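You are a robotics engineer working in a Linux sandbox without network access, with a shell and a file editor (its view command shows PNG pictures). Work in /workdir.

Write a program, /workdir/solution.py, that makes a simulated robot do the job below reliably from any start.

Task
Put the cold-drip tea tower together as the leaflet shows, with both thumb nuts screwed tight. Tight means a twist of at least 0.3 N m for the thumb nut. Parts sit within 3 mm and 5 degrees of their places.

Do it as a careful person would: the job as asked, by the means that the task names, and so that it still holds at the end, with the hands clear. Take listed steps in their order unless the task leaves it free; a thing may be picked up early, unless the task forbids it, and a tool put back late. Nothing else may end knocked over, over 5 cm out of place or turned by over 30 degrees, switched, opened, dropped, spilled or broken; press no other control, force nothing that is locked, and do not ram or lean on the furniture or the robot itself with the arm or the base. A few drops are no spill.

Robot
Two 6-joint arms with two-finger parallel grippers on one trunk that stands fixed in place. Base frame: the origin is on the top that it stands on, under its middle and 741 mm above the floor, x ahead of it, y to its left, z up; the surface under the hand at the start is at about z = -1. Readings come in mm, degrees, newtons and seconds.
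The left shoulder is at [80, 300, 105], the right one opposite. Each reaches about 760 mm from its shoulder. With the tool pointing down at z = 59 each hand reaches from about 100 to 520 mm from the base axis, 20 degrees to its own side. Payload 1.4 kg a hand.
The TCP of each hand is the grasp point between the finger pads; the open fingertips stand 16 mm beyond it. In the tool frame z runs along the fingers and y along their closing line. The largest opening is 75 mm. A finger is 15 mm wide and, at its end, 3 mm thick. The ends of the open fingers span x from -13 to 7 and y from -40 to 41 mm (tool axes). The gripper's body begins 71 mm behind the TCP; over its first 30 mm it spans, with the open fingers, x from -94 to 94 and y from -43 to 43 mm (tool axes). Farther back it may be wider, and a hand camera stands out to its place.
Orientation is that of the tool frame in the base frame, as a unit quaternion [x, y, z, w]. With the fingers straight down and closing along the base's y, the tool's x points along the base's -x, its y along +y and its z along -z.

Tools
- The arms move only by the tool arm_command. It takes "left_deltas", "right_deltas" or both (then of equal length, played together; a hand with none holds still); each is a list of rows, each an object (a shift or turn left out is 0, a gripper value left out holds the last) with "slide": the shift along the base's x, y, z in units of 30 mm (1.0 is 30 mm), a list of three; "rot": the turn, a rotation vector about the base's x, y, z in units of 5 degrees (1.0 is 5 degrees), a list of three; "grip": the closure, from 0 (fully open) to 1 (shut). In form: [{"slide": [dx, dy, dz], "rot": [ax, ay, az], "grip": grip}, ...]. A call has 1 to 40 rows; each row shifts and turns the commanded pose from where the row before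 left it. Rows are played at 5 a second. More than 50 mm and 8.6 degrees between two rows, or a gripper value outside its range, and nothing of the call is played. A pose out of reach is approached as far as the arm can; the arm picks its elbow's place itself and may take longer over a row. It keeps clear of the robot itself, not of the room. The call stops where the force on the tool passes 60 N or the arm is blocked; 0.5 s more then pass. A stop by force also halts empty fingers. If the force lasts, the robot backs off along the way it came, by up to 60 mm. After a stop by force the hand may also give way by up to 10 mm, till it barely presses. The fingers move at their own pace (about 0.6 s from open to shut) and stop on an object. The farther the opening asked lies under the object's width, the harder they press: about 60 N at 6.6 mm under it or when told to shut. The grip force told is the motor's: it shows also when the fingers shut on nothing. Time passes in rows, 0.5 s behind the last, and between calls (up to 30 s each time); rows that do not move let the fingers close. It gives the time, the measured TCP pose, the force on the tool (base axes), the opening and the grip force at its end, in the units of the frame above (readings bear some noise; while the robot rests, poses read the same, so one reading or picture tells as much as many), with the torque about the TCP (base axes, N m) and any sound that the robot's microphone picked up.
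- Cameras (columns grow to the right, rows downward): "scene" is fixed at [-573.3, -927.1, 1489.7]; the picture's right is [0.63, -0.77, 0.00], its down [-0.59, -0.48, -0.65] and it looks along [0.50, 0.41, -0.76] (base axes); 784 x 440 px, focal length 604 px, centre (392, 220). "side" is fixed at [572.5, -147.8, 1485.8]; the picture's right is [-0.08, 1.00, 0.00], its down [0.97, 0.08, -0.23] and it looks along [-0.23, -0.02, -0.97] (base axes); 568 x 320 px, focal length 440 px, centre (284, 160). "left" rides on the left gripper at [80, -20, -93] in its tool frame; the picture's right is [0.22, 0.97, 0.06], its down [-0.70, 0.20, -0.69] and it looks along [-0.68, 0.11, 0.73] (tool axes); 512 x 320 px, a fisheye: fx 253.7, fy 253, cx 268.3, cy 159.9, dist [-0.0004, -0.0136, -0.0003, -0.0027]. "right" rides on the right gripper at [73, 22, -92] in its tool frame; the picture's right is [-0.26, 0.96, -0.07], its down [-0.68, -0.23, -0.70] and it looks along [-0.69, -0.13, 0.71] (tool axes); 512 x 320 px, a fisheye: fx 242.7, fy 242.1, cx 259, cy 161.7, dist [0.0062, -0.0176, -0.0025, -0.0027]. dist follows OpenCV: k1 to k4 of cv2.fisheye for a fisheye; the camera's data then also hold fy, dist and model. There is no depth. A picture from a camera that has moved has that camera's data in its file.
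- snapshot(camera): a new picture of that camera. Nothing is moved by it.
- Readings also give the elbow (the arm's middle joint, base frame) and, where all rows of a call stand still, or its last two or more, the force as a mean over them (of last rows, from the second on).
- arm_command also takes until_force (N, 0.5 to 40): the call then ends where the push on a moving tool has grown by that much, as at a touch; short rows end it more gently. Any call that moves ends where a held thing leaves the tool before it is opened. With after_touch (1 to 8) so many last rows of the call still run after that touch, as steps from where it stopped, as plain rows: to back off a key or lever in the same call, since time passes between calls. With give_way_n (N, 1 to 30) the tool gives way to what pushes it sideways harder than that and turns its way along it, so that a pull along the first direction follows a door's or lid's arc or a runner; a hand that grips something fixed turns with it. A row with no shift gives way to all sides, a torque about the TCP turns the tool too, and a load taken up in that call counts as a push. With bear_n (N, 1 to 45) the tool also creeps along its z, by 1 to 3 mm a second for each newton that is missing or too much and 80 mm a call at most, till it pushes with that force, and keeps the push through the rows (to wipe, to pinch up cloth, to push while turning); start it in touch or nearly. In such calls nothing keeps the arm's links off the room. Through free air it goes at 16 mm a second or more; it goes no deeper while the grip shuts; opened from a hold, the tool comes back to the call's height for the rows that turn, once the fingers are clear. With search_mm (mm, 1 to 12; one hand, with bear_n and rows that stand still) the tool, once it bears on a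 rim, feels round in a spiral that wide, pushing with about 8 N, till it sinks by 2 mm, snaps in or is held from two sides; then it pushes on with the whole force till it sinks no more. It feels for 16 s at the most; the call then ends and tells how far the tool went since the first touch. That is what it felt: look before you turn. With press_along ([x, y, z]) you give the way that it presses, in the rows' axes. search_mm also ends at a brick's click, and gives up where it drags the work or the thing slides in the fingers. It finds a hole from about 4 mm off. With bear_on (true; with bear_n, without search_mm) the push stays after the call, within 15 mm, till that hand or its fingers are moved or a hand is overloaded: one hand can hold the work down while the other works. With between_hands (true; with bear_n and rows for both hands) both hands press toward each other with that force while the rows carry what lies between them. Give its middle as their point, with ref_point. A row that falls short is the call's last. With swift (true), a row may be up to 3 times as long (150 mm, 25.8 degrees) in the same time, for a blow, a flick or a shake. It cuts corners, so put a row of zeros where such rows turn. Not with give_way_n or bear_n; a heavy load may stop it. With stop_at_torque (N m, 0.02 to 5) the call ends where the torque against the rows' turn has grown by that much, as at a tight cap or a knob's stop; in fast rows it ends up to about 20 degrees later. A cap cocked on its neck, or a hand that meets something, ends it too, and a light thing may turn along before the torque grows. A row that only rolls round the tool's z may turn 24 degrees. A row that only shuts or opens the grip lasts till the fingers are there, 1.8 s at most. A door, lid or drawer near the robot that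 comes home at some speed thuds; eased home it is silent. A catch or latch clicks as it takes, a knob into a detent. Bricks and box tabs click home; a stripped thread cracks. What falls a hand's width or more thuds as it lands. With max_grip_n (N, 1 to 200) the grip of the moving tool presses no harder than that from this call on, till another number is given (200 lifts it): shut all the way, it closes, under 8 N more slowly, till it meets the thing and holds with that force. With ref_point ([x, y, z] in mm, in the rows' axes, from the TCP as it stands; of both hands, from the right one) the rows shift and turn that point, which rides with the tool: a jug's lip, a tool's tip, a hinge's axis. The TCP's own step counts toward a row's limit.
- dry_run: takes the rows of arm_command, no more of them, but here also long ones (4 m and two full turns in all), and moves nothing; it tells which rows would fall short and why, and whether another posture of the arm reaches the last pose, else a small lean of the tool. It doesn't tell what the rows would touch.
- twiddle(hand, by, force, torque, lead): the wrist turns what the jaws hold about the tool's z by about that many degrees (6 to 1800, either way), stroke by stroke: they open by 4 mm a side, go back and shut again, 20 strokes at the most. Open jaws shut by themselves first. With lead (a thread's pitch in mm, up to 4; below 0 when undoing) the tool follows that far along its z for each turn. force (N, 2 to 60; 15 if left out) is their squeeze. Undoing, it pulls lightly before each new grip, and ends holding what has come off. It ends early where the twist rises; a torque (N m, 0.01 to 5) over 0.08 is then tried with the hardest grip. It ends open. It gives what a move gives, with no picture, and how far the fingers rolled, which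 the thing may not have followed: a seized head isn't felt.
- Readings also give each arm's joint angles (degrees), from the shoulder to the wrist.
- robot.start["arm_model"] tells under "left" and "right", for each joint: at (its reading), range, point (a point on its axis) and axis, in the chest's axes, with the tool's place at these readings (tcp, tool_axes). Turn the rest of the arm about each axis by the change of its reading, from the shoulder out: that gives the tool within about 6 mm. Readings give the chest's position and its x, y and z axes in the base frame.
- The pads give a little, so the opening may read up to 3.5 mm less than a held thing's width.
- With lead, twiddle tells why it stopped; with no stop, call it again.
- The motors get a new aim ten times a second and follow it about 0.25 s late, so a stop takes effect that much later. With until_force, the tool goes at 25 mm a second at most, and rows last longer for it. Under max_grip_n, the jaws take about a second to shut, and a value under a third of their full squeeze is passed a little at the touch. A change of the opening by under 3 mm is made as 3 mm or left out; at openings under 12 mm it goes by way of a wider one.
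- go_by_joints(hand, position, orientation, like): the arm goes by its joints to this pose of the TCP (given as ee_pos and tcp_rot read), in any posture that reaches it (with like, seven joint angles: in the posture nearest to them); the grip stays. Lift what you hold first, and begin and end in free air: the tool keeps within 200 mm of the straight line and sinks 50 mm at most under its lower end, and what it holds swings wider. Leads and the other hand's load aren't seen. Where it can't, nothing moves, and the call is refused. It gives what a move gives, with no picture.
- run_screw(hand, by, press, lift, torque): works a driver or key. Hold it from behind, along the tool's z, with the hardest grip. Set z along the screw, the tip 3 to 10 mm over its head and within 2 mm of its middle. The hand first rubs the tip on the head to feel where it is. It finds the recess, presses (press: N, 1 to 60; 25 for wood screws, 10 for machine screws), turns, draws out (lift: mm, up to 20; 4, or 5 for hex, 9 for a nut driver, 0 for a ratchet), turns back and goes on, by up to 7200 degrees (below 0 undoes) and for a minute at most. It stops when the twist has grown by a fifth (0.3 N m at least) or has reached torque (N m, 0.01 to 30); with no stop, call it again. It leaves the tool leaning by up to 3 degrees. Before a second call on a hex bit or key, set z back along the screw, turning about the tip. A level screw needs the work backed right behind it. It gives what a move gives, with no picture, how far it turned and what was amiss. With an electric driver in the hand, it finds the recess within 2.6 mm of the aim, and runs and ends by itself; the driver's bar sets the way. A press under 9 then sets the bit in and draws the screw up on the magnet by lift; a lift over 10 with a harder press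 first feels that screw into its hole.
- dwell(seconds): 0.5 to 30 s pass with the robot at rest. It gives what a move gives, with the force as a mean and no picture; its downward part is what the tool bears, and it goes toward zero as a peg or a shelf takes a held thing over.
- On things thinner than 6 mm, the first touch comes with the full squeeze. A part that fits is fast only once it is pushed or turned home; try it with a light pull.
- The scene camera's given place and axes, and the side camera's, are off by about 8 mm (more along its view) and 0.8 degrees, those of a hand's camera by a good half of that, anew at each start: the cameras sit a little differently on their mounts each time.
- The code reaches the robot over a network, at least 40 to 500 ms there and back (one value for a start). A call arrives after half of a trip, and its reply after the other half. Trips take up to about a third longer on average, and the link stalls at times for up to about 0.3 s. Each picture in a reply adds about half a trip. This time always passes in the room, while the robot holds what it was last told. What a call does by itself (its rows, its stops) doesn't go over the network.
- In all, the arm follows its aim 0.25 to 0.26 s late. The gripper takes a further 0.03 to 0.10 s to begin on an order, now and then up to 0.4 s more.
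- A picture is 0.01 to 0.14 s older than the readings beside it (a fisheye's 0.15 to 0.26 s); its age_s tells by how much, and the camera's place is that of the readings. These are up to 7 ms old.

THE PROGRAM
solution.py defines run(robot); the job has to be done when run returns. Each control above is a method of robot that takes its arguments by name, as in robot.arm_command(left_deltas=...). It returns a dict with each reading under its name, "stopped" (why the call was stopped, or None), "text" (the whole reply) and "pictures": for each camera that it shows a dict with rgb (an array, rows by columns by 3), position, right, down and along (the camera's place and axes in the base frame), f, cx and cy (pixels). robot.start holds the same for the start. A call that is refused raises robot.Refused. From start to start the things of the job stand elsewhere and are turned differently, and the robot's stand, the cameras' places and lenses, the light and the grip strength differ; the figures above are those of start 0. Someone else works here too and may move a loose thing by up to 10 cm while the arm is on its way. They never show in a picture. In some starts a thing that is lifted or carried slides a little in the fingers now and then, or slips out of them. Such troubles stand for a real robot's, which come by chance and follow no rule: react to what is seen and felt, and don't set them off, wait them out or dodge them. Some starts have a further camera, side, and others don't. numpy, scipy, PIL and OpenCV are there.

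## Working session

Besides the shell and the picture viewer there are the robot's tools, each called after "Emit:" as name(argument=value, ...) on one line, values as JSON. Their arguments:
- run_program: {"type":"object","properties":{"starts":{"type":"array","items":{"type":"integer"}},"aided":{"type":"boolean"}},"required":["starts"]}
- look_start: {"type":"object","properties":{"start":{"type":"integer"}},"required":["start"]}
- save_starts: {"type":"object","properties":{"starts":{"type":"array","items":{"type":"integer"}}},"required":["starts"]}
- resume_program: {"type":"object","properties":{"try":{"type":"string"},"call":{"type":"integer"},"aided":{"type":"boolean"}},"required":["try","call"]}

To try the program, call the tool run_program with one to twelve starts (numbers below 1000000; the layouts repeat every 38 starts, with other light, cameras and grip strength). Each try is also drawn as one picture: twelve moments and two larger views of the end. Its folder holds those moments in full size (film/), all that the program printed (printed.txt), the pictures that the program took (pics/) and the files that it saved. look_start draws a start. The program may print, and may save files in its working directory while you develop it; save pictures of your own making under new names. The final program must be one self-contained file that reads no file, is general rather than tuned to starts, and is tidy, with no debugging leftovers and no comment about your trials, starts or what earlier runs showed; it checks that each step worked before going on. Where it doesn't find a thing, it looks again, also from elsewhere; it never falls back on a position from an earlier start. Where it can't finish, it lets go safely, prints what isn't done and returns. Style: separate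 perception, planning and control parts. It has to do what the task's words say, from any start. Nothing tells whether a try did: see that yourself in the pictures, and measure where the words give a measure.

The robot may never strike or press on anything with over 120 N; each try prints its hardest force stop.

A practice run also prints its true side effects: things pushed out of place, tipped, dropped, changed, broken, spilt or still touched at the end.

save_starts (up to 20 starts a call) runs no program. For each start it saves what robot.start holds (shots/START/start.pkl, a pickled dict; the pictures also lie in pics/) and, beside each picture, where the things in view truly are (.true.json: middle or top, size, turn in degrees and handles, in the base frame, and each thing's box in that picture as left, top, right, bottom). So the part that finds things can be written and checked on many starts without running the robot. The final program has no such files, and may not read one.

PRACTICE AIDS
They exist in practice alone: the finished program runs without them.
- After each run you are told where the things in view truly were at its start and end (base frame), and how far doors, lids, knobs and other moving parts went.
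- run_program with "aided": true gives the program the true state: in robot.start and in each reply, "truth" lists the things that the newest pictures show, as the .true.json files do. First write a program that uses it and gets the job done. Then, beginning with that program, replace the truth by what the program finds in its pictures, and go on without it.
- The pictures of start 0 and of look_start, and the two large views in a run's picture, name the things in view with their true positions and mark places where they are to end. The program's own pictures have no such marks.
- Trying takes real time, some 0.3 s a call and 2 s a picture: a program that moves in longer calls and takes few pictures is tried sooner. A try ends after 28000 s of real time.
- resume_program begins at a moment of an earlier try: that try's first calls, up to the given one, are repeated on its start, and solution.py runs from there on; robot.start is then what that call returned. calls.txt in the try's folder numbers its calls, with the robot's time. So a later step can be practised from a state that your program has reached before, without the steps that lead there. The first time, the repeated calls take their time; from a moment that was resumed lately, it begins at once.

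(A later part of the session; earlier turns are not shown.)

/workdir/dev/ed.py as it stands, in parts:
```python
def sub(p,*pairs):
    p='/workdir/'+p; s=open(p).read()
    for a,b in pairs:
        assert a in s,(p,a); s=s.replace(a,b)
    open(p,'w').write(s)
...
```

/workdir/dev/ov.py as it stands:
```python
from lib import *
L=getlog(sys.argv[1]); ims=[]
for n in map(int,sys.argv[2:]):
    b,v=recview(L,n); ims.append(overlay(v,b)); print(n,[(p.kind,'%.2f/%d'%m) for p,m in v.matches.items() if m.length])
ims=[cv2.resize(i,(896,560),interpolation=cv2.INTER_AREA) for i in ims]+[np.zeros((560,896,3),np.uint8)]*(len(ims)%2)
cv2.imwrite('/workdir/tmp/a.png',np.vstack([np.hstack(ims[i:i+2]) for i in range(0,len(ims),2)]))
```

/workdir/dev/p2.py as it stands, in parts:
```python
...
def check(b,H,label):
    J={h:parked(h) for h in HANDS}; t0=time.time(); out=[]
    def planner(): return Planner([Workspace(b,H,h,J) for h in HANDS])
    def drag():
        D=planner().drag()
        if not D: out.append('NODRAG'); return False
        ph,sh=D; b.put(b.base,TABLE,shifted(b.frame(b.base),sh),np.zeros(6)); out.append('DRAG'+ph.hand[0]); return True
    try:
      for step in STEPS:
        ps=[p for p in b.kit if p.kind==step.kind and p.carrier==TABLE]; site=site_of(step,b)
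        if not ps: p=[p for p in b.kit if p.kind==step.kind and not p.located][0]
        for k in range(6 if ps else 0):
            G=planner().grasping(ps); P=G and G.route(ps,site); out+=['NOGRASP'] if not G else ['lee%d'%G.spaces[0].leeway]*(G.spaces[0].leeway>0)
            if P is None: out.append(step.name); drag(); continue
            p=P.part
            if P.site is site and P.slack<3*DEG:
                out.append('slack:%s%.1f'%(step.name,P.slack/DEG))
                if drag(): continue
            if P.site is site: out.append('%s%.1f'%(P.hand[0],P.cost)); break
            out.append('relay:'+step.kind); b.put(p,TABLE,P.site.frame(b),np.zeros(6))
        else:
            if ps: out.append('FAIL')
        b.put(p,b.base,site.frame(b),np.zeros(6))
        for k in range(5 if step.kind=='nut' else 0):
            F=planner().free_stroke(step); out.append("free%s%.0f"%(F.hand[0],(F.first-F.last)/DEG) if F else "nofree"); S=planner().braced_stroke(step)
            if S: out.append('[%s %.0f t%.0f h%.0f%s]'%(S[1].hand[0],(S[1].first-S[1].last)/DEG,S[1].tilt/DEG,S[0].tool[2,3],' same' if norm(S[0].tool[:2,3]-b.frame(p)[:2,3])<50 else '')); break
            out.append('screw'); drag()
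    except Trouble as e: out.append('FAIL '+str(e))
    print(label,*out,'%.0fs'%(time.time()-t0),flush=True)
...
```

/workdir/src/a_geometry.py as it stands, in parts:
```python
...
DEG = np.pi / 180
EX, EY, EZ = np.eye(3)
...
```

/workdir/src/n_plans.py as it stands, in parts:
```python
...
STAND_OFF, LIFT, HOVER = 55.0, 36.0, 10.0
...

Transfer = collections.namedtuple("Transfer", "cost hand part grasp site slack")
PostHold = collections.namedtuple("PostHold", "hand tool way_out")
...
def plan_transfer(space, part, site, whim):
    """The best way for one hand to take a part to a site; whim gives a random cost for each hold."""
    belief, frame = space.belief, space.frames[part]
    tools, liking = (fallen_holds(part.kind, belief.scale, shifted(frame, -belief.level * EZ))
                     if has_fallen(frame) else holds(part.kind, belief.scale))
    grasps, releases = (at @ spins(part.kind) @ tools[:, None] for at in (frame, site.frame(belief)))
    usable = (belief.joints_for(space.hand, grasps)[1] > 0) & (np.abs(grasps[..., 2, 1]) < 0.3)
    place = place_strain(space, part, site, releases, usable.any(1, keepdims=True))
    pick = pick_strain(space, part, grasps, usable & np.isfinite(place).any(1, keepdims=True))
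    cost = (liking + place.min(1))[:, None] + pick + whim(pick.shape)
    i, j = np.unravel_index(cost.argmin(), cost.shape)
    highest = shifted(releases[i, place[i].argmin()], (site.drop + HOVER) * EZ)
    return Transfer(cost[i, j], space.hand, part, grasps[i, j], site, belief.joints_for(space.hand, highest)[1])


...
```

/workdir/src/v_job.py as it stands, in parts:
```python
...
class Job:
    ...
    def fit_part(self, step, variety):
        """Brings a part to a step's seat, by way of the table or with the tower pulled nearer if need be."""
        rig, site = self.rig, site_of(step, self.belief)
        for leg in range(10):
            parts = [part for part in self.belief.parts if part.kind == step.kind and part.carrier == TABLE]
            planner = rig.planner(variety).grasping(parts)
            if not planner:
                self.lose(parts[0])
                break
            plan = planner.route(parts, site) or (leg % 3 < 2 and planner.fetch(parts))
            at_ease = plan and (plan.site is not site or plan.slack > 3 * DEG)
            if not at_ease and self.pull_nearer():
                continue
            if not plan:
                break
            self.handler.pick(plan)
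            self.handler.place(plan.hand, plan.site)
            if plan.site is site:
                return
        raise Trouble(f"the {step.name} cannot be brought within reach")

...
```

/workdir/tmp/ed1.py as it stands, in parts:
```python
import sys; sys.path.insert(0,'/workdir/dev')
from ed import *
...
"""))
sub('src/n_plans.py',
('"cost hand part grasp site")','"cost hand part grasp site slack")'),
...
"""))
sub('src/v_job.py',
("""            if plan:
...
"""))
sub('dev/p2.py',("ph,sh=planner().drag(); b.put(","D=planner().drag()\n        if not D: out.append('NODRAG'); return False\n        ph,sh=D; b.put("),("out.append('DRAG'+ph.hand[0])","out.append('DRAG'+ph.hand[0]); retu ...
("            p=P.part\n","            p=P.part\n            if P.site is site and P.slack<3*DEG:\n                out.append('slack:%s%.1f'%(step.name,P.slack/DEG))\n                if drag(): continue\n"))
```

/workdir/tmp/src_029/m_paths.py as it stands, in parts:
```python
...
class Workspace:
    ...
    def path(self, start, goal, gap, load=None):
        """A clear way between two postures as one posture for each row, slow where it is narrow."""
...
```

```bash
cd /workdir && sed -n '/^class Kinematics/,/^def /p' src/b_robot.py | head -110; grep -n "def joints_for" -A14 src/e_belief.py; cat src/s_control.py
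```

```text
class Kinematics:
    """Closed-form kinematics of one arm; joints are stacked along the last axis."""

    SHOULDER = np.array([20.0, 0.0, 105.0])
    UPPER_ARM = np.array([0.0, 0.0, 264.0])
    FOREARM = np.array([245.0, 0.0, 60.0])
    WRIST = np.array([0.0, 0.0, -74.0])
    TOOL = np.array([44.0, 0.0, 166.3])
    FLIP = np.diag([-1.0, 1.0, -1.0])
    LOW = np.array([-146, -86, 4, -87, -80, -116]) * DEG
    HIGH = np.array([146, 116, 172, 87, 80, 116]) * DEG

    def __init__(self, hand):
        self.foot = np.array([60.0, 300.0 if hand == "left" else -300.0, 0.0])

    def frames(self, q):
        """Frames of upper arm, forearm, wrist, hand motor and tool."""
        q = np.moveaxis(np.asarray(q, float), -1, 0)
        swivel = turn_about(EZ, q[0])
        upper = swivel @ turn_about(EY, q[1])
        fore = swivel @ turn_about(EY, q[1] + q[2] - np.pi / 2)
        wrist = swivel @ turn_about(EY, q[1] + q[2] + q[3] - np.pi)
        motor = wrist @ turn_about(-EX, q[4])
        tool = motor @ turn_about(-EZ, q[5]) @ self.FLIP
        shoulder = self.foot + swivel @ self.SHOULDER
        elbow = shoulder + upper @ self.UPPER_ARM
        hinge = elbow + fore @ self.FOREARM
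        centre = hinge + wrist @ self.WRIST
        return (pose(shoulder, upper), pose(elbow, fore), pose(hinge, wrist),
                pose(centre, motor), pose(centre + tool @ self.TOOL, tool))

    def tool(self, q):
        return self.frames(q)[-1]

    def axes(self, q):
        """A point on each joint's axis, the axes, and the links' frames."""
        upper, fore, wrist, motor, tool = frames = self.frames(q)
        zero = 0 * tool[..., :3, 3]
        points = [self.foot + zero] + [f[..., :3, 3] for f in (upper, fore, wrist, motor, motor)]
        axes = [EZ + zero] + 3 * [upper[..., :3, 1]] + [-wrist[..., :3, 0], tool[..., :3, 2]]
        return np.stack(points, -2), np.stack(axes, -2), frames

    def jacobian(self, q):
        points, axes, frames = self.axes(q)
        slide = np.cross(axes, frames[-1][..., None, :3, 3] - points)
        return np.concatenate([slide, axes], -1).swapaxes(-1, -2)

    def solve(self, tool):
        """Joints for tool poses, and their room to the limits (below 0: out of reach)."""
        rotation = tool[..., :3, :3]
        centre = tool[..., :3, 3] - rotation @ self.TOOL - self.foot
        swivel = np.arctan2(centre[..., 1], centre[..., 0])
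        m = turn_about(EZ, -swivel) @ rotation @ self.FLIP
        pitch = np.arctan2(m[..., 0, 2], m[..., 2, 2])
        side = np.arcsin(np.clip(m[..., 1, 2], -1, 1))
        roll = -np.arctan2(m[..., 1, 0], m[..., 1, 1])
        radius = np.hypot(centre[..., 0], centre[..., 1])
        out = radius - self.SHOULDER[0] - self.WRIST[2] * np.sin(pitch)
        up = centre[..., 2] - self.SHOULDER[2] - self.WRIST[2] * np.cos(pitch)
        a, b = norm(self.UPPER_ARM), norm(self.FOREARM)
        cosine = (out ** 2 + up ** 2 - a * a - b * b) / (2 * a * b)
        bend = np.arccos(np.clip(cosine, -1, 1))
        lift = np.arctan2(out, up) - np.arctan2(b * np.sin(bend), a + b * np.cos(bend))
        elbow = bend + np.arctan2(self.FOREARM[2], self.FOREARM[0])
        q = np.stack([swivel, lift, elbow, wrap(pitch + np.pi - lift - elbow), side, roll], -1)
        room = np.minimum(q - self.LOW, self.HIGH - q).min(-1)
        room = np.minimum(room, (bend - 14 * DEG) / 3 - np.maximum(cosine - 1, 0))
        return q, np.minimum(room, (radius - 70) / 200)


class ArmModel(Kinematics):
    """Where tool and camera truly are, given the joints as read and the arm's errors."""

    OFFSET, FLEX, STAND, MOUNT, DRIFT = (slice(i, i + 6) for i in range(0, 30, 6))
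    USUAL = np.r_[np.zeros(6), np.array([0, 0.05, 0.05, 0.36, 0.38, 0]) * DEG,
                  0, 0, 0, 0, -0.95 * DEG, 0, np.zeros(12)]
    SPREAD = np.r_[np.array([0.6, 0.6, 0.7, 2.2, 1.8, 1.8]) * DEG,
                   np.array([0, 0.015, 0.03, 0.06, 0.12, 0]) * DEG,
                   3, 3, 3, np.array([0.15, 0.35, 0.05]) * DEG,
                   6, 3, 6, np.array([0.3, 0.3, 0.2]) * DEG,
                   np.array([0.07, 0.05, 0.05, 0.09, 0.1, 0.1]) * DEG]
    PLAY = np.array([0.12, 0, 0, 0.11, 0.13, 0.03]) * DEG
    MASSES = [(1.47, (0, 0, 130)), (0.98, (122, 0, 54)), (0.47, (54, 0, -60)),
              (0.40, (0, 0, -5)), (0.65, (-35, 0, -95))]

    def __init__(self, hand, start):
        super().__init__(hand)
        self.rest = read_pose(start, hand)
        self.rest_joints = self.solve(self.rest)[0]
        self.rest_load = self.load(self.rest_joints)
        self.bracket = inverse(self.rest) @ camera_pose(start["pictures"][hand])

    def load(self, q):
        """The torques that the arm's own weight puts on its joints, in N m."""
        points, axes, frames = self.axes(q)
        torque = np.zeros(np.shape(q))
        for i, ((mass, centre), frame) in enumerate(zip(self.MASSES, frames)):
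            lever = apply(frame, centre)[..., None, :] - points
            twist = lever[..., 0] * axes[..., 1] - lever[..., 1] * axes[..., 0]
            torque[..., :i + 2] += 0.00981 * mass * twist[..., :i + 2]
        return torque

    def bend(self, load, errors):
        return errors[..., self.OFFSET] + errors[..., self.FLEX] * load + self.PLAY * np.tanh(load / 0.05)

    def stand(self, errors):
        """The arm's own frame, which is set so that the TCP reads about true at rest."""
        tip = self.tool(self.rest_joints + self.bend(self.rest_load, errors))[..., :3, 3]
        return nudged(pose(self.rest[:3, 3]), errors[..., self.STAND]) @ pose(-tip)

89:    def joints_for(self, hand, tool):
90-        return self.models[hand].joints_for(tool, self.errors(hand))
91-
92-    def local(self, part):
93-        return nudged(part.local, self.state[..., part.slot])
94-
95-    def carrier_frame(self, carrier, joints):
96-        if carrier == TABLE:
97-            return pose(np.multiply.outer(self.level, EZ))
98-        return self.tool(carrier, joints[carrier]) if carrier in HANDS else self.frame(carrier, joints)
99-
100-    def frame(self, part, joints=None):
101-        """A part's pose; one that is in a hand needs the arms' joints."""
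102-        return self.carrier_frame(part.carrier, joints) @ self.local(part)
103-


# =============================================================================
# Control: moving the arms and taking pictures
# =============================================================================

class Arm:
    """Moves one arm to true poses, making up for the lag of its soft joints."""

    LAG = np.array([0.1, 0.1, 0.08, 0.2, 0.25, 0.25]) * DEG
    MOST_ROWS, MOST_BIAS = 40, 11.0

    def __init__(self, robot, belief, hand):
        self.robot, self.belief, self.hand, self.model = robot, belief, hand, belief.models[hand]
        self.reply, self.command = robot.start, self.model.rest
        self.read_joints, self.slack, self.lag = self.model.rest_joints, 0.0, np.zeros(6)

    @property
    def joints(self):
        return self.read_joints + self.slack * np.eye(6)[0]

    @property
    def tool(self):
        return self.belief.tool(self.hand, self.joints)

    @property
    def gap(self):
        return self.reply[self.hand + "_finger_gap"]

    @property
    def twist(self):
        """The torque against a clockwise turn, seen from above."""
        return self.reply[self.hand + "_moment"][2]

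    def note(self, tool, passed=()):
        """Takes in a pose as read; the first joint, which bears no weight, trails within its play."""
        q = self.model.solve(tool)[0]
        for change in np.diff([self.read_joints[0], *passed, q[0]]):
            self.slack = np.clip(self.slack - change, -ArmModel.PLAY[0], ArmModel.PLAY[0])
        self.belief.arm_moved(self.hand, joint_distance(q, self.read_joints))
        self.read_joints = q

    def send(self, rows, passed=(), **options):
        """Plays rows and tells whether all of them ran."""
        try:
            self.reply = self.robot.arm_command(**{self.hand + "_deltas": rows}, **options)
        except self.robot.Refused as refusal:
            self.command = read_pose(self.reply, self.hand)
            raise Trouble(f"the robot refused a move: {refusal}") from refusal
        self.note(read_pose(self.reply, self.hand), passed)
        if self.reply["stopped"] or "out of reach" in self.reply["text"]:
            self.command, self.lag = read_pose(self.reply, self.hand), np.zeros(6)
            return False
        return True

    def rests_freely(self):
        """An arm in free air shows where its command lies, which a stop of either arm may have changed."""
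        step = step_between(self.command, self.model.tool(self.read_joints + self.lag))
        self.command = nudged(self.command, step * (0.3 if step_length(step) < 7 else 0.9))

    def play(self, joints, **options):
        """Passes through postures, one a row, and tells whether it got to the last."""
        bias, before, aims = self.model.solve(self.command)[0] - self.joints - self.lag, self.joints, []
        bias /= max(step_length(self.model.jacobian(before) @ bias) / self.MOST_BIAS, 1)
        for q in joints:
            self.lag = np.clip(self.lag + 0.7 * (q - before), -self.LAG, self.LAG)
            bias, before = bias * np.exp(-joint_distance(q, before) / 60), q
            aims.append(q + self.lag + bias)
        rows, command = [], self.command
        for aim in self.model.tool(aims):
            step, command = step_between(command, aim), aim
            count = 1 + int(max(norm(step[:3]) / 49, norm(step[3:]) / (8.5 * DEG)))
            slide, rot = step[:3] / count / 30, step[3:] / count / (5 * DEG)
            rows += count * [{"slide": slide.tolist(), "rot": rot.tolist()}]
        self.command = command
        return all(self.send(rows[i:i + self.MOST_ROWS], joints[i:i + self.MOST_ROWS - 1, 0], **options)
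                   for i in range(0, len(rows), self.MOST_ROWS))

    def glide(self, goal, pace=5.0, **options):
        """Moves the tool in a straight line and tells whether it got there."""
        start = self.tool
        step = step_between(start, goal)
        count = 1 + int(max(norm(step[:3]), 100 * norm(step[3:])) / pace)
        return self.trace(nudged(start, np.outer(np.arange(1, count + 1) / count, step)), **options)

    def trace(self, tools, **options):
        joints, room = self.belief.joints_for(self.hand, tools)
        if room.min() < min(self.belief.joints_for(self.hand, self.tool)[1], 0) - 2 * DEG:
            raise Trouble(f"a move is out of the {self.hand} arm's reach")
        return self.play(joints, **options)

    def settle(self, goal, tolerance, point=PAD, tries=4):
        """Corrects the pose until a point of the tool reads within a tolerance of its goal."""
        for _ in range(tries):
            if norm((apply(self.tool, point) - apply(goal, point)) * [1, 1, 0.4]) < tolerance:
                break
            self.glide(nudged(self.tool, 0.75 * step_between(self.tool, goal)))

    def open_to(self, gap):
        self.send([{"grip": float(np.clip(1 - gap / 75, 0, 1))}])

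    def shut(self, squeeze):
        self.send([{"grip": 1.0}], max_grip_n=squeeze)


class Rig:
    """Both arms and their cameras, with all that is known about the scene."""

    SETTLING_TIME = 0.4

    def __init__(self, robot):
        self.robot, self.belief = robot, Belief(robot.start)
        self.tracker, self.heaps = Tracker(self.belief), {"room": unknown_room()}
        self.arms = {hand: Arm(robot, self.belief, hand) for hand in HANDS}
        self.lenses = {hand: Lens(robot.start["pictures"][hand]) for hand in HANDS}
        self.finger_looks = dict.fromkeys(HANDS, 4)

    @property
    def joints(self):
        return {hand: arm.joints for hand, arm in self.arms.items()}

    def frame(self, part):
        return self.belief.frame(part, self.joints)

    def held(self, hand):
        return next((part for part in self.belief.kit if part.carrier == hand), None)

    def nearest_hand(self, part):
        return min(HANDS, key=lambda hand: norm((self.arms[hand].tool - self.frame(part))[:3, 3]))

    def workspace(self, hand):
        return Workspace(self.belief, list(self.heaps.values()), hand, self.joints)

    def planner(self, variety=0):
        return Planner([self.workspace(hand).with_other(parked(other_hand(hand))) for hand in HANDS], variety)

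    def go(self, hand, goal):
        """Takes an arm, with what it holds, to a posture."""
        arm, part = self.arms[hand], self.held(hand)
        if joint_distance(arm.joints, goal) < 12:
            return
        load = moved(self.belief.local(part), part.shape.body * self.belief.scale) if part else None
        path = self.workspace(hand).path(arm.joints, goal, arm.gap, load)
        if path is None:
            raise Trouble(f"there is no clear way for the {hand} arm")
        if not arm.play(path):
            raise Trouble(f"the {hand} arm was stopped on its way: {arm.reply['stopped']}")
        arm.rests_freely()

    def reach(self, hand, tool):
        q, room = self.belief.joints_for(hand, tool)
        if room < -1 * DEG:
            raise Trouble(f"a pose is out of the {hand} arm's reach")
        self.go(hand, q)

    def park(self, hand):
        self.go(hand, parked(hand))

    def withdraw(self, hand):
        """Takes open fingers away from what they stand at, by the clearest straight way."""
        arm, space = self.arms[hand], self.workspace(hand)
        ways = np.array(ways_out(arm.tool))
        tools = shifted(arm.tool, np.r_[ways, (ways[:1] + ways[1:]) / 2][:, None] * np.linspace(0.2, 1.8, 9)[:, None])
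        q, room = self.belief.joints_for(hand, tools)
        margins = space.margins(q.reshape(-1, 6), arm.gap) + [0, 0, 0, 0, 20, 20]
        margins = margins.min(1).reshape(room.shape)
        merit = 3 * np.minimum.accumulate(margins, 1).clip(None, 4) + margins.clip(None, 20) + 0.1 * np.arange(9)
        reached = np.minimum.accumulate(room, 1) > min(self.belief.joints_for(hand, arm.tool)[1] - 0.5 * DEG, 0)
        if reached.any() and margins[:, 0].min() < 25:
            arm.glide(tools[reached][merit[reached].argmax()])

    def view(self, hand, picture=None):
        return View(hand, self.lenses[hand], self.joints, {name: arm.gap for name, arm in self.arms.items()}, picture)

    def look(self, hand, unsure=()):
        """Takes a picture and brings the belief up to date with it."""
        time.sleep(self.SETTLING_TIME)
        arm, shot = self.arms[hand], self.robot.snapshot(camera=hand)["pictures"][hand]
        arm.note(camera_pose(shot) @ inverse(arm.model.bracket))
        view = self.view(hand, Picture(shot["rgb"]))
        if self.finger_looks[hand]:
            self.tracker.fit(view, [FINGERS])
            self.finger_looks[hand] -= int(view.match(FINGERS).seen)
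        self.tracker.update(view, unsure)
        return view
```

```bash
cd /workdir && cat > tmp/ed2.py <<'E'
import sys; sys.path.insert(0,'/workdir/dev')
from ed import *
sub('src/n_plans.py',("(site.drop + HOVER) * EZ)\n    return Transfer","(site.drop + 2 * HOVER) * EZ)\n    return Transfer"),
('''Transfer = collections.namedtuple(''','''# The slack is the room that the joints have left well above the site.
Transfer = collections.namedtuple('''))
sub('src/v_job.py',("plan.slack > 3 * DEG","plan.slack > 2 * DEG * variety"))
sub('dev/p2.py',("P.slack<3*DEG","P.slack<0"))
E
python tmp/ed2.py; cd dev; (python p2.py $(cd ../runs; ls -d 028_start*/ | tr -d /) > ../tmp/p2a.txt 2>&1 & python p2.py $(cd ../runs; ls -d 029_start*/ | tr -d /) > ../tmp/p2b.txt 2>&1; wait); cat ../tmp/p2a.txt ../tmp/p2b.txt | sed -E 's/free[lr][0-9]+ //g; s/\[[^]]*\]/S/g' | grep -E "DRAG|FAIL|Err"
```

```text
028_start53 r1.5 l2.2 r1.2 r0.9 l1.5 l1.5 l2.2 l1.7 S l1.6 S r1.3 slack:lid-2.8 DRAGr r3.5 32s
028_start56 r1.4 l2.3 l1.4 r1.0 l1.5 slack:second sleeve-0.3 DRAGl l1.6 l2.1 l1.6 S l1.7 S r1.2 l2.3 32s
028_start57 l1.8 lower shelf DRAGl slack:lower shelf-0.2 DRAGl slack:lower shelf-2.3 DRAGr l3.6 r1.4 r1.1 l1.4 l1.7 r3.8 r1.7 S second thumb nut DRAGl l2.8 S r1.7 lid DRAGl relay:lid slack:lid-5.9 DRAGr slack:lid-0.3 NODRAG l2.6 84s
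028_start58 r1.7 slack:lower shelf-1.3 DRAGr slack:lower shelf-0.0 DRAGr l2.3 l1.2 r0.9 l1.4 l1.6 l2.2 l1.6 S l1.8 S l1.4 l2.1 36s
028_start59 l1.7 l2.5 r1.3 r1.1 l1.4 l1.4 relay:shelf l2.3 l1.7 S l2.9 S l1.6 slack:lid-3.5 DRAGl r2.6 37s
029_start65 r1.6 r2.5 r1.1 r1.1 r1.6 l1.5 slack:upper shelf-1.5 DRAGl l3.1 r1.9 S l1.7 S r1.3 r1.9 34s
029_start66 r1.5 slack:lower shelf-0.2 DRAGl r2.5 r2.8 r0.9 l2.0 l1.5 l2.8 r1.9 S l1.7 S r1.3 r1.9 25s
029_start67 r1.5 r2.6 r1.2 r3.0 r1.7 r1.6 r2.5 r2.4 S r1.7 screw DRAGl S r1.2 relay:lid r2.2 35s
029_start70 r1.7 slack:lower shelf-0.7 DRAGr l2.6 r1.2 r1.0 l1.4 l1.4 relay:shelf r2.2 l1.6 S l1.7 S r1.7 relay:lid r2.0 28s
029_start73 l1.7 l2.6 l1.2 l1.0 l1.4 l1.6 l2.6 l1.6 S slack:second thumb nut-0.7 DRAGl l2.0 S r1.8 l2.2 34s
029_start74 r1.7 slack:lower shelf-5.0 NODRAG l3.9 r1.2 r1.0 l2.5 l1.4 slack:upper shelf-5.0 DRAGr l3.0 first thumb nut DRAGr l4.6 S l1.9 S r1.7 slack:lid-0.6 DRAGr l2.8 58s
029_start75 r1.9 r3.5 r1.6 r1.1 r1.5 r2.3 r2.9 r1.7 S second thumb nut DRAGr slack:second thumb nut-0.8 DRAGl r3.4 S r1.4 r2.4 43s
029_start77 r1.5 slack:lower shelf-2.0 DRAGl l2.4 r1.2 r0.9 l1.5 l1.4 l2.4 l2.0 S l1.7 S l1.7 r1.9 31s
029_start95 l1.8 lower shelf DRAGl l3.8 r1.6 r1.5 l1.4 l2.0 relay:shelf l3.8 l2.0 S second thumb nut DRAGl second thumb nut DRAGl l2.8 S l1.7 l5.8 75s
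```

```bash
cd /workdir && for s in 68 73 75 74 45 67; do echo "== $s"; grep -n -B4 -A6 "^PRINT" runs/029_start$s/notes.txt | grep -v "complete\|^--\|real\|CHECK" | cut -c1-175 | awk -F'[-:]' '{print}' | head -34 | grep -v "lid "; done
```

```text
== 68
232-STEP second thumb nut t1204 cpu111
233-pick left tilt 45 cost 3.0 
234-  look 592 l t1218 gap48.1 [2.1 0.4 2.8]  | nut 104%/189 [  35.3 -310.6    0.1] lean 0.0 err[-0.6  0.0 -0.8] | base 104% err[-0.7  0.2 -0.9]
235-  look 595 l t1223 gap48.1 [-4.6 -1.9  0.4]  | nut 24%/221 [  35.5 -310.6    0.1] lean 0.0 err[ -1.6 -61.0  -0.8] | base 100% err[-0.5  0.2 -1.0]
236:PRINT second thumb nut: the nut is not where it was
237-  look 598 l t1232 gap48.1 [ 0.3  0.9 -0.2] 
238-  look 600 l t1238 gap48.1 [0.0 1.0 0.5] 
239-  look 602 l t1243 gap48.1 [2.1 3.9 1.4]  | base 100% err[-0.2  0.1 -1.0]
240-pick left tilt 45 cost 2.4 
241-  look 605 l t1281 gap48.1 [1.0 3.1 1.2]  | nut 107%/188 [  38.4 -372.4    0.1] lean 0.0 err[ 1.5 -0.1 -0.8] | base 111% err[-0.2  0.2 -1.0]
242-  look 608 l t1286 gap48.1 [-4.6 -1.6  0.7]  | nut 89%/219 [  38.5 -372.1    0.1] lean 0.0 err[ 1.4 -0.4 -0.8] | base 112% err[-0.2  0.2 -1.0]
== 73
118-STEP first thumb nut t529 cpu89
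119-pick left tilt 35 cost 1.6 
120-  look 270 l t537 gap50.4 [ 1.8  1.2 -0.2]  | nut 118%/196 [-13.0 370.2  -0.2] lean 0.0 err[ 1.0  1.0 -0.6] | base 116% err[0.3 1.1 0.0]
121-  look 273 l t541 gap50.4 [-3.8 -1.7 -0.2]  | nut 9%/234 [-13.1 370.2  -0.1] lean 0.0 err[-66.0   0.9  -0.6]
122:PRINT first thumb nut: the nut is not where it was
123-  look 275 l t546 gap50.4 [3.5 0.7 2.8]  | base 115% err[0.3 1.2 0.0]
124-  look 277 l t551 gap50.4 [ 2.3 -0.3  0.8] 
125-  look 279 l t558 gap50.4 [3.8 3.7 2.0] 
126-pick left tilt 35 cost 1.7 
127-  look 282 l t593 gap50.4 [3.4 0.5 2.1]  | nut 125%/195 [-184.9  262.9   -0.1] lean 0.0 err[ 1.0  0.5 -0.6]
128-  look 285 l t597 gap50.4 [-0.8 -0.7  2.2]  | nut 108%/232 [-185.0  263.2   -0.1] lean 0.0 err[ 1.0  0.8 -0.6]
== 75
37-  look 103 r t259 gap42.1 [-8.7 -3.1 -4.3]  | carafe 59%/197 [ 1.6 -1.9 29.2] lean 0.3 err[-8.1 -0.8  0.3] tilt3 | base 78% err[-3.4 -1.8 -0.5]
38-  look 106 r t263 gap42.1 [-3.4 -1.7 -3.0]  | carafe 67%/199 [-0.4 -2.0 25.3] lean 0.1 err[-7.9 -0.7  0.4] tilt2 | base 79% err[-3.4 -1.8 -0.5]
39-  look 108 r t267 gap42.1 [6.0 2.8 8.7]  | carafe 65%/199 [ 3.7 -2.4 21.9] lean 1.0 err[-8.5 -0.5 -0.2] tilt3 | base 80% err[-3.4 -2.1 -0.5]
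40-  look 110 r t271 gap42.1 [-5.6 -1.6 -3.8]  | carafe 64%/199 [-1.0 -1.8 27.6] lean 0.2 err[-8.5 -0.8  0.7] tilt3 | base 81% err[-3.3 -2.1 -0.5]
41:PRINT carafe: the carafe does not go in
42-  look 117 r t296 gap54.3 [-2.5  0.1 -2.7]  | carafe 133%/189 [-192.7 -146.9   -0.0] lean 0.0 err[-4.0 -2.5 -0.7] | base 83% err[-3.7 -2.1 -0.5]
43-pick right tilt 25 cost 1.9 
44-  look 120 r t301 gap60.2 [-0.1 -0.3 -2.4]  | carafe 129%/150 [-192.6 -147.1   -0.0] lean 0.0 err[-4.0 -2.6 -0.7] | base 81% err[-3.7 -2.1 -0.5]
45-  look 123 r t306 gap60.2 [-2.1 -0.8  1.1]  | carafe 118%/218 [-192.5 -147.1    0.0] lean 0.0 err[-3.9 -2.8 -0.7] | base 80% err[-3.7 -2.1 -0.5]
46-  look 125 r t309 gap60.2 [-0.5  0.7  2.7]  | carafe 119%/239 [-192.6 -147.0    0.0] lean 0.0 err[-4.0 -2.7 -0.7] | base 87% err[-3.7 -2.1 -0.5]
47-  look 128 r t316 gap42.1 [-2.5  0.9 -4.4]  | carafe 121%/194 [-193.2 -148.1   82.4] lean 0.3 err[-3.7 -2.9  0.2] | base 81% err[-3.8 -2.2 -0.5]
== 74
34-  look 78 l t226 gap35.0 [-0.2 -1.2  3.4]  | shelf 103%/654 [233.6 -92.7   0.1] lean 0.0 err[ 1.2  0.6 -0.4] | base 103% err[ 0.4 -0.3 -0.5]
35-  look 80 l t229 gap35.0 [1.0 0.3 1.6]  | shelf 89%/627 [233.4 -92.6   0.1] lean 0.1 err[ 1.4  0.4 -0.4] | base 98% err[ 0.5 -0.3 -0.5]
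36-  look 84 l t235 gap22.6 [-1.1  0.5 -3.3]  | shelf 93%/594 [232.1 -91.8  79.6] lean 0.5 err[ 0.8 -0.4  0.1] | base 104% err[ 0.4 -0.3 -0.4]
37-  look 86 l t243 gap22.4 [-4.9  2.9 -4.8]  | shelf 102%/601 [ -0.3  -1.3 244.9] lean 3.4 err[-1.4  0.2  0.7] tilt3 | base 73% err[ 0.4 -0.3 -0.4]
38:PRINT lower shelf: a move is out of the left arm's reach
39-  look 92 l t262 gap31.3 [-1.5 -0.9 -1.7]  | shelf 109%/494 [283.3 -88.7   0.1] lean 0.0 err[ 1.7 -0.6 -0.4] | base 108% err[ 0.7 -0.3 -0.4]
40-pick left tilt 40 cost 3.9 
41-  look 95 l t266 gap35.4 [-3.6 -1.4 -1.1]  | shelf 109%/290 [283.3 -88.7   0.1] lean 0.0 err[ 1.7 -0.6 -0.4] | base 102% err[ 0.7 -0.2 -0.4]
42-  look 98 l t270 gap35.4 [2.3 0.3 1.7]  | shelf 107%/650 [283.2 -89.0   0.1] lean 0.0 err[ 1.8 -0.3 -0.4] | base 106% err[ 0.7 -0.3 -0.4]
43-  look 100 l t273 gap35.4 [-2.7  0.5 -0.5]  | shelf 92%/625 [283.1 -88.7   0.1] lean 0.0 err[ 1.9 -0.6 -0.4] | base 100% err[ 0.7 -0.3 -0.4]
44-  look 103 l t279 gap22.6 [-1.6 -0.6 -3.7]  | shelf 97%/611 [283.4 -86.4  81.8] lean 0.4 err[ 1.3 -1.0  0.4] | base 106% err[ 0.7 -0.2 -0.4]
== 45
20-STEP carafe t139 cpu43
21-pick right tilt 25 cost 1.7 
22-  look 46 r t169 gap57.1 [-4.9  6.5 -4.4]  | carafe 143%/156 [-105.0 -538.6    0.0] lean 0.0 err[-0.1  0.5 -0.1]
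23-  look 49 r t173 gap57.1 [ 1.8 -2.2  1.5]  | carafe 1%/233 [-104.8 -538.7    0.0] lean 0.0 err[ 53.1 -45.7  -0.2]
24:PRINT carafe: the carafe is not where it was
25-  look 51 r t178 gap57.1 [-2.1  2.0 -1.4] 
26-  look 53 r t183 gap57.1 [ 6.4 -0.1  0.7] 
27-  look 55 r t190 gap57.1 [-2.0  0.9 -1.9] 
28-pick right tilt 25 cost 1.7 
29-  look 58 r t209 gap57.1 [ 3.4 -2.4  0.8]  | carafe 145%/156 [-139.0 -473.8    0.0] lean 0.0 err[ 0.4 -0.6 -0.4]
30-  look 61 r t213 gap57.1 [-3.5  2.8 -1.2]  | carafe 140%/235 [-138.6 -473.4    0.0] lean 0.0 err[ 0.6 -0.2 -0.4]
118-  look 264 r t566 gap15.4 [ 5.1  2.5 -6.0]  | sleeve 107%/93 [ 83.8   1.5 139.9] lean 1.0 err[ 5.2  8.3 -4.4] tilt1 | base 52% err[-1.2  1.5  0.5]
119-  look 266 r t571 gap15.4 [-1.8  0.2 -4.0]  | sleeve 111%/155 [ 83.4   7.5 137.9] lean 0.7 err[ 5.5  8.5 -5.3] tilt1 | base 16% err[-1.0 -0.2  0.5]
120-  look 268 r t574 gap15.4 [ 1.5  4.3 -0.8]  | sleeve 116%/155 [ 84.3   9.2 137.5] lean 1.9 err[ 5.0  7.3 -4.6] tilt1 | base 26% err[-1.0 -0.7  0.5]
121-  look 270 r t582 gap15.4 [-3.4 -0.3 -4.8]  | sleeve 92%/185 [ 83.7   9.7 245.9] lean 2.3 err[ 4.9  8.8 -5.3] tilt1 | base 106% err[-0.1 -0.4  0.5]
122:PRINT second sleeve: the sleeve sticks above its seat
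123-  look 276 r t596 gap31.4 [ 0.2 -0.2 -1.8]  | sleeve 117%/218 [  61.0 -175.9   -0.5] lean 0.1 err[ 1.2  1.6 -0.1] | base 97% err[ 0.2 -0.9  0.5]
124-pick right tilt 45 cost 1.5 
125-  look 280 r t604 gap37.5 [ 1.7 -0.4  1.3]  | sleeve 129%/159 [  60.2 -177.2   -0.5] lean 0.1 err[ 0.6  0.5 -0.1] | base 101% err[ 0.1 -0.7  0.5]
126-  look 283 r t608 gap37.5 [-0.6 -0.5  1.1]  | sleeve 114%/350 [  60.1 -177.3   -0.4] lean 0.1 err[ 0.8  0.7 -0.2] | base 99% err[ 0.2 -0.6  0.5]
127-  look 285 r t612 gap37.5 [-0.2 -0.6  0.4]  | sleeve 109%/314 [  60.2 -177.5   -0.1] lean 0.1 err[ 0.9  0.7 -0.1] | base 109% err[ 0.2 -0.4  0.4]
128-  look 288 r t618 gap15.7 [ 0.9  0.1 -3.8]  | sleeve 132%/171 [  57.4 -176.6   90.0] lean 1.1 err[ 0.3 -0.8 -0.1] tilt1 | base 98% err[ 0.2 -0.5  0.4]
== 67
59-STEP leaf press t328 cpu74
60-pick right tilt 35 cost 3.1 
61-  look 132 r t339 gap32.2 [ 1.0 -1.6  1.4]  | press 2%/351 [197.6 482.7   0.4] lean 0.1 err[-47.5  29.3   0.8] | base 96% err[ 0.0 -0.5  0.4]
62:PRINT leaf press: the press is not where it was
63-  look 134 r t348 gap32.2 [-0.4 -1.6  1.6] 
64-  look 136 r t352 gap32.2 [-0.3 -4.0  2.9] 
65-  look 138 r t355 gap32.2 [ 0.0 -3.3  3.4] 
66-pick right tilt 45 cost 1.1 
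67-  look 141 r t371 gap32.2 [2.5 0.4 2.0]  | press 119%/124 [136.3 491.7   0.4] lean 0.1 err[ 0.3 -2.2  0.8]
68-  look 144 r t374 gap32.2 [2.0 1.5 1.6]  | press 115%/406 [136.4 491.2   0.4] lean 0.1 err[ 0.4 -1.7  0.8]
```

```bash
cd /workdir; sed -n 12,41p runs/029_start75/notes.txt | cut -c1-190; echo; sed -n 102,121p runs/029_start45/notes.txt | cut -c1-190
```

```text
  look 29 r t87 gap75.1 [0.6 1.0 1.7] 
  look 32 r t109 gap75.1 [-0.2 -1.2  1.6]  | base 95% err[-6.1  0.4 -0.1]
  look 34 r t114 gap75.1 [ 3.5 -0.1  1.6]  | base 87% err[-4.8 -0.3 -1.0]
  look 36 r t121 gap75.1 [ 2.5 -1.5  1.8]  | base 76% err[-4.7 -0.4 -1.1]
  look 38 r t126 gap75.1 [ 1.8 -3.6  1.9]  | base 82% err[-4.3 -1.0 -0.3]
CHECKPOINT 0 39
STEP carafe t134 cpu43
pick right tilt 25 cost 1.9 
  look 42 r t162 gap59.9 [ 2.7 -0.6  3.3]  | carafe 127%/150 [-239.5 -110.3    0.0] lean 0.0 err[-3.4 -1.3 -0.1] | base 82% err[-4.1 -1.9 -0.1]
  look 45 r t167 gap59.9 [-0.5  1.3  2.1]  | carafe 119%/219 [-239.5 -110.4    0.0] lean 0.0 err[-3.4 -1.7 -0.4] | base 80% err[-3.9 -2.0 -0.3]
  look 47 r t171 gap59.9 [-0.8  1.4  2.6]  | carafe 116%/238 [-239.3 -110.6    0.0] lean 0.0 err[-3.2 -2.0 -0.5] | base 83% err[-3.9 -2.1 -0.4]
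  look 50 r t178 gap42.1 [-2.6 -0.8 -4.5]  | carafe 120%/196 [-242.1 -111.0   82.9] lean 0.5 err[-2.7 -2.2 -0.2] | base 82% err[-3.9 -2.1 -0.3]
  look 52 r t187 gap42.1 [-9.2 -2.5 -5.7]  | carafe 63%/197 [-2.8  0.3 55.0] lean 0.9 err[-2.6 -1.9 -0.1] tilt1 | base 80% err[-3.5 -2.2 -0.5]
  look 58 r t196 gap42.1 [-7.5 -3.0 -4.1]  | carafe 83%/194 [-6.8  2.2 26.3] lean 2.6 err[-7.5  0.4  0.2] | base 86% err[-3.4 -2.2 -0.5]
  look 61 r t200 gap42.1 [7.8 2.8 1.3]  | carafe 69%/198 [-0.4  0.1 25.2] lean 0.3 err[-6.8  0.1  0.3] tilt3 | base 80% err[-3.4 -2.2 -0.4]
  look 63 r t204 gap42.1 [4.5 1.5 5.7]  | carafe 66%/198 [ 3.9  0.5 21.4] lean 1.1 err[-7.1  0.0 -0.7] tilt4 | base 80% err[-3.3 -2.3 -0.5]
  look 67 r t209 gap42.1 [9.3 3.6 0.5]  | carafe 67%/198 [-0.2  0.0 24.5] lean 0.3 err[-7.3  0.7  0.5] tilt2 | base 83% err[-3.2 -2.2 -0.4]
  look 69 r t213 gap42.1 [7.9 3.0 5.8]  | carafe 68%/193 [ 2.5 -1.2 21.2] lean 0.9 err[-6.6  0.7  0.1] tilt3 | base 82% err[-3.3 -2.2 -0.5]
  look 75 r t220 gap42.1 [ 0.0 -0.1 -0.7]  | carafe 67%/198 [ 1.6 -0.3 25.9] lean 0.1 err[-6.7  0.4 -0.0] tilt2 | base 80% err[-3.3 -2.3 -0.5]
  look 77 r t224 gap42.1 [5.1 2.8 7.6]  | carafe 78%/166 [13.1 -3.3 19.8] lean 2.3 err[-0.8 -3.0 -2.4] tilt3 | base 80% err[-3.6 -1.9 -0.5]
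  look 83 r t232 gap42.1 [-6.0 -2.0 -4.5]  | carafe 93%/198 [-9.3  3.1 30.4] lean 1.5 err[-8.9  0.2  0.6] tilt1 | base 84% err[-3.5 -1.8 -0.5]
  look 87 r t236 gap42.1 [4.2 1.8 0.2]  | carafe 65%/197 [-1.5 -0.1 25.3] lean 0.2 err[-8.1 -0.8  0.4] tilt3 | base 84% err[-3.5 -1.8 -0.5]
  look 89 r t241 gap42.1 [1.8 0.8 5.8]  | carafe 66%/197 [ 1.6  1.1 21.4] lean 1.0 err[-8.6 -0.9  0.3] tilt4 | base 80% err[-3.4 -2.0 -0.5]
  look 95 r t248 gap42.1 [10.1  3.8  2.5]  | carafe 63%/197 [-0.2  1.5 26.3] lean 0.2 err[-8.7 -0.4  0.4] tilt3 | base 80% err[-3.5 -1.9 -0.4]
  look 97 r t252 gap42.1 [1.9 1.7 5.0]  | carafe 61%/197 [ 4.3  2.8 21.9] lean 1.3 err[-7.9 -0.6 -0.2] tilt4 | base 80% err[-3.4 -2.0 -0.5]
  look 103 r t259 gap42.1 [-8.7 -3.1 -4.3]  | carafe 59%/197 [ 1.6 -1.9 29.2] lean 0.3 err[-8.1 -0.8  0.3] tilt3 | base 78% err[-3.4 -1.8 -0.5]
  look 106 r t263 gap42.1 [-3.4 -1.7 -3.0]  | carafe 67%/199 [-0.4 -2.0 25.3] lean 0.1 err[-7.9 -0.7  0.4] tilt2 | base 79% err[-3.4 -1.8 -0.5]
  look 108 r t267 gap42.1 [6.0 2.8 8.7]  | carafe 65%/199 [ 3.7 -2.4 21.9] lean 1.0 err[-8.5 -0.5 -0.2] tilt3 | base 80% err[-3.4 -2.1 -0.5]
  look 110 r t271 gap42.1 [-5.6 -1.6 -3.8]  | carafe 64%/199 [-1.0 -1.8 27.6] lean 0.2 err[-8.5 -0.8  0.7] tilt3 | base 81% err[-3.3 -2.1 -0.5]
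PRINT carafe: the carafe does not go in

  look 224 r t508 gap15.4 [4.2 1.8 4.2]  | sleeve 119%/166 [ 73.6  -2.2 270.8] lean 0.9 err[ 0.5 -0.7  1.4] tilt1
  look 228 r t513 gap15.4 [1.3 1.4 2.4]  | sleeve 119%/166 [ 74.8   0.8 242.5] lean 0.1 err[-0.4 -1.2  0.3] | base 96% err[ 0.8 -0.3  0.4]
  look 234 r t518 gap15.4 [3.6 0.6 1.6]  | sleeve 109%/169 [ 76.0  -0.3 242.6] lean 0.1 err[-0.0 -0.8  0.4] | base 92% err[ 0.9 -0.3  0.4]
  look 238 r t522 gap15.4 [-2.5 -1.1 -4.6]  | sleeve 110%/169 [ 74.7  -0.1 242.4] lean 0.1 err[-0.2 -0.1  0.2] | base 92% err[ 0.9 -0.3  0.4]
  look 240 r t525 gap15.4 [3.2 0.6 2.4]  | sleeve 117%/169 [ 74.3  -0.6 231.8] lean 0.2 err[-0.2 -0.4  1.1] | base 81% err[ 1.0 -0.1  0.4]
  look 242 r t528 gap15.4 [2.3 0.6 3.4]  | sleeve 97%/169 [ 73.8  -0.8 186.9] lean 0.4 err[-0.5 -1.1  0.4] | base 72% err[0.8 0.3 0.4]
  look 244 r t532 gap15.4 [3.6 0.9 1.5]  | sleeve 105%/171 [ 84.0   8.7 137.8] lean 5.4 err[ 3.5  5.5 -5.7] | base 85% err[ 0.5 -1.0  0.4]
  look 246 r t535 gap15.4 [ 1.1 -3.1  3.4]  | sleeve 97%/157 [ 82.0   6.2 136.7] lean 1.4 err[ 3.4  6.5 -5.5] tilt1 | base 83% err[-0.9 -0.4  0.5]
  look 248 r t538 gap15.4 [ 1.7  1.3 -8.1]  | sleeve 112%/157 [ 82.0   5.8 140.9] lean 0.3 err[ 4.0  5.7 -5.4] tilt1 | base 55% err[ 0.4 -1.5  0.5]
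  look 250 r t540 gap15.4 [5.9 4.9 2.3]  | sleeve 99%/151 [ 82.7   6.1 135.0] lean 1.2 err[ 4.3  6.2 -5.0] tilt1 | base 37% err[ 0.4 -1.8  0.5]
  look 252 r t543 gap15.4 [ 3.4  5.6 -3.3]  | sleeve 124%/150 [ 82.6   5.8 139.2] lean 0.3 err[ 4.7  7.2 -5.0] tilt1 | base 33% err[-0.3 -0.9  0.6]
  look 254 r t548 gap15.4 [-0.1  0.8 -2.9]  | sleeve 117%/152 [ 83.1   1.7 137.6] lean 0.9 err[ 4.6  6.8 -4.5] tilt1 | base 50% err[-1.0 -0.2  0.5]
  look 256 r t551 gap15.4 [8.5 4.3 6.1]  | sleeve 111%/155 [ 84.6   8.1 136.9] lean 1.5 err[ 4.9  7.8 -4.2] tilt1 | base 32% err[-1.0 -1.0  0.5]
  look 258 r t554 gap15.4 [ 5.4  3.8 -3.7]  | sleeve 120%/155 [ 84.0   6.7 139.8] lean 0.8 err[ 4.5  7.9 -5.4] tilt1 | base 20% err[-1.2  0.1  0.5]
  look 260 r t560 gap15.4 [ 3.8  0.1 -1.1]  | sleeve 111%/93 [ 84.0   1.6 137.7] lean 0.8 err[ 4.5  8.3 -4.5] tilt1 | base 58% err[-1.3  1.3  0.5]
  look 262 r t562 gap15.4 [4.5 3.4 4.3]  | sleeve 112%/155 [ 85.1   8.1 137.1] lean 1.8 err[ 4.9  8.1 -5.1] tilt1 | base 20% err[-1.0 -1.0  0.5]
  look 264 r t566 gap15.4 [ 5.1  2.5 -6.0]  | sleeve 107%/93 [ 83.8   1.5 139.9] lean 1.0 err[ 5.2  8.3 -4.4] tilt1 | base 52% err[-1.2  1.5  0.5]
  look 266 r t571 gap15.4 [-1.8  0.2 -4.0]  | sleeve 111%/155 [ 83.4   7.5 137.9] lean 0.7 err[ 5.5  8.5 -5.3] tilt1 | base 16% err[-1.0 -0.2  0.5]
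  look 268 r t574 gap15.4 [ 1.5  4.3 -0.8]  | sleeve 116%/155 [ 84.3   9.2 137.5] lean 1.9 err[ 5.0  7.3 -4.6] tilt1 | base 26% err[-1.0 -0.7  0.5]
  look 270 r t582 gap15.4 [-3.4 -0.3 -4.8]  | sleeve 92%/185 [ 83.7   9.7 245.9] lean 2.3 err[ 4.9  8.8 -5.3] tilt1 | base 106% err[-0.1 -0.4  0.5]
```

```bash
cd /workdir/dev && python ov.py 029_start45 242 244 && cp ../tmp/a.png ../tmp/b.png && python ov.py 029_start75 50 52 58 61 && python -c "
import cv2,numpy as np
cv2.imwrite('/workdir/tmp/a.png',np.vstack([cv2.imread('/workdir/tmp/b.png'),cv2.imread('/workdir/tmp/a.png')]))"
```

```text
242 [('base', '0.73/56'), ('board', '1.03/111'), ('sleeve', '0.98/169')]
244 [('base', '0.85/87'), ('shelf', '1.01/64'), ('shelf', '0.92/146'), ('board', '0.44/152'), ('sleeve', '1.06/171'), ('short beaker', '1.34/195'), ('press', '0.96/176'), ('nut', '1.30/40')]
50 [('base', '0.83/1089'), ('lid', '0.87/241'), ('tall beaker', '0.30/105'), ('press', '1.08/132'), ('carafe', '1.21/196'), ('nut', '0.72/17')]
52 [('base', '0.81/942'), ('tall beaker', '0.89/270'), ('carafe', '0.63/197')]
58 [('base', '0.86/998'), ('tall beaker', '0.87/271'), ('carafe', '0.84/194')]
61 [('base', '0.80/1007'), ('tall beaker', '0.85/270'), ('carafe', '0.69/198')]
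```

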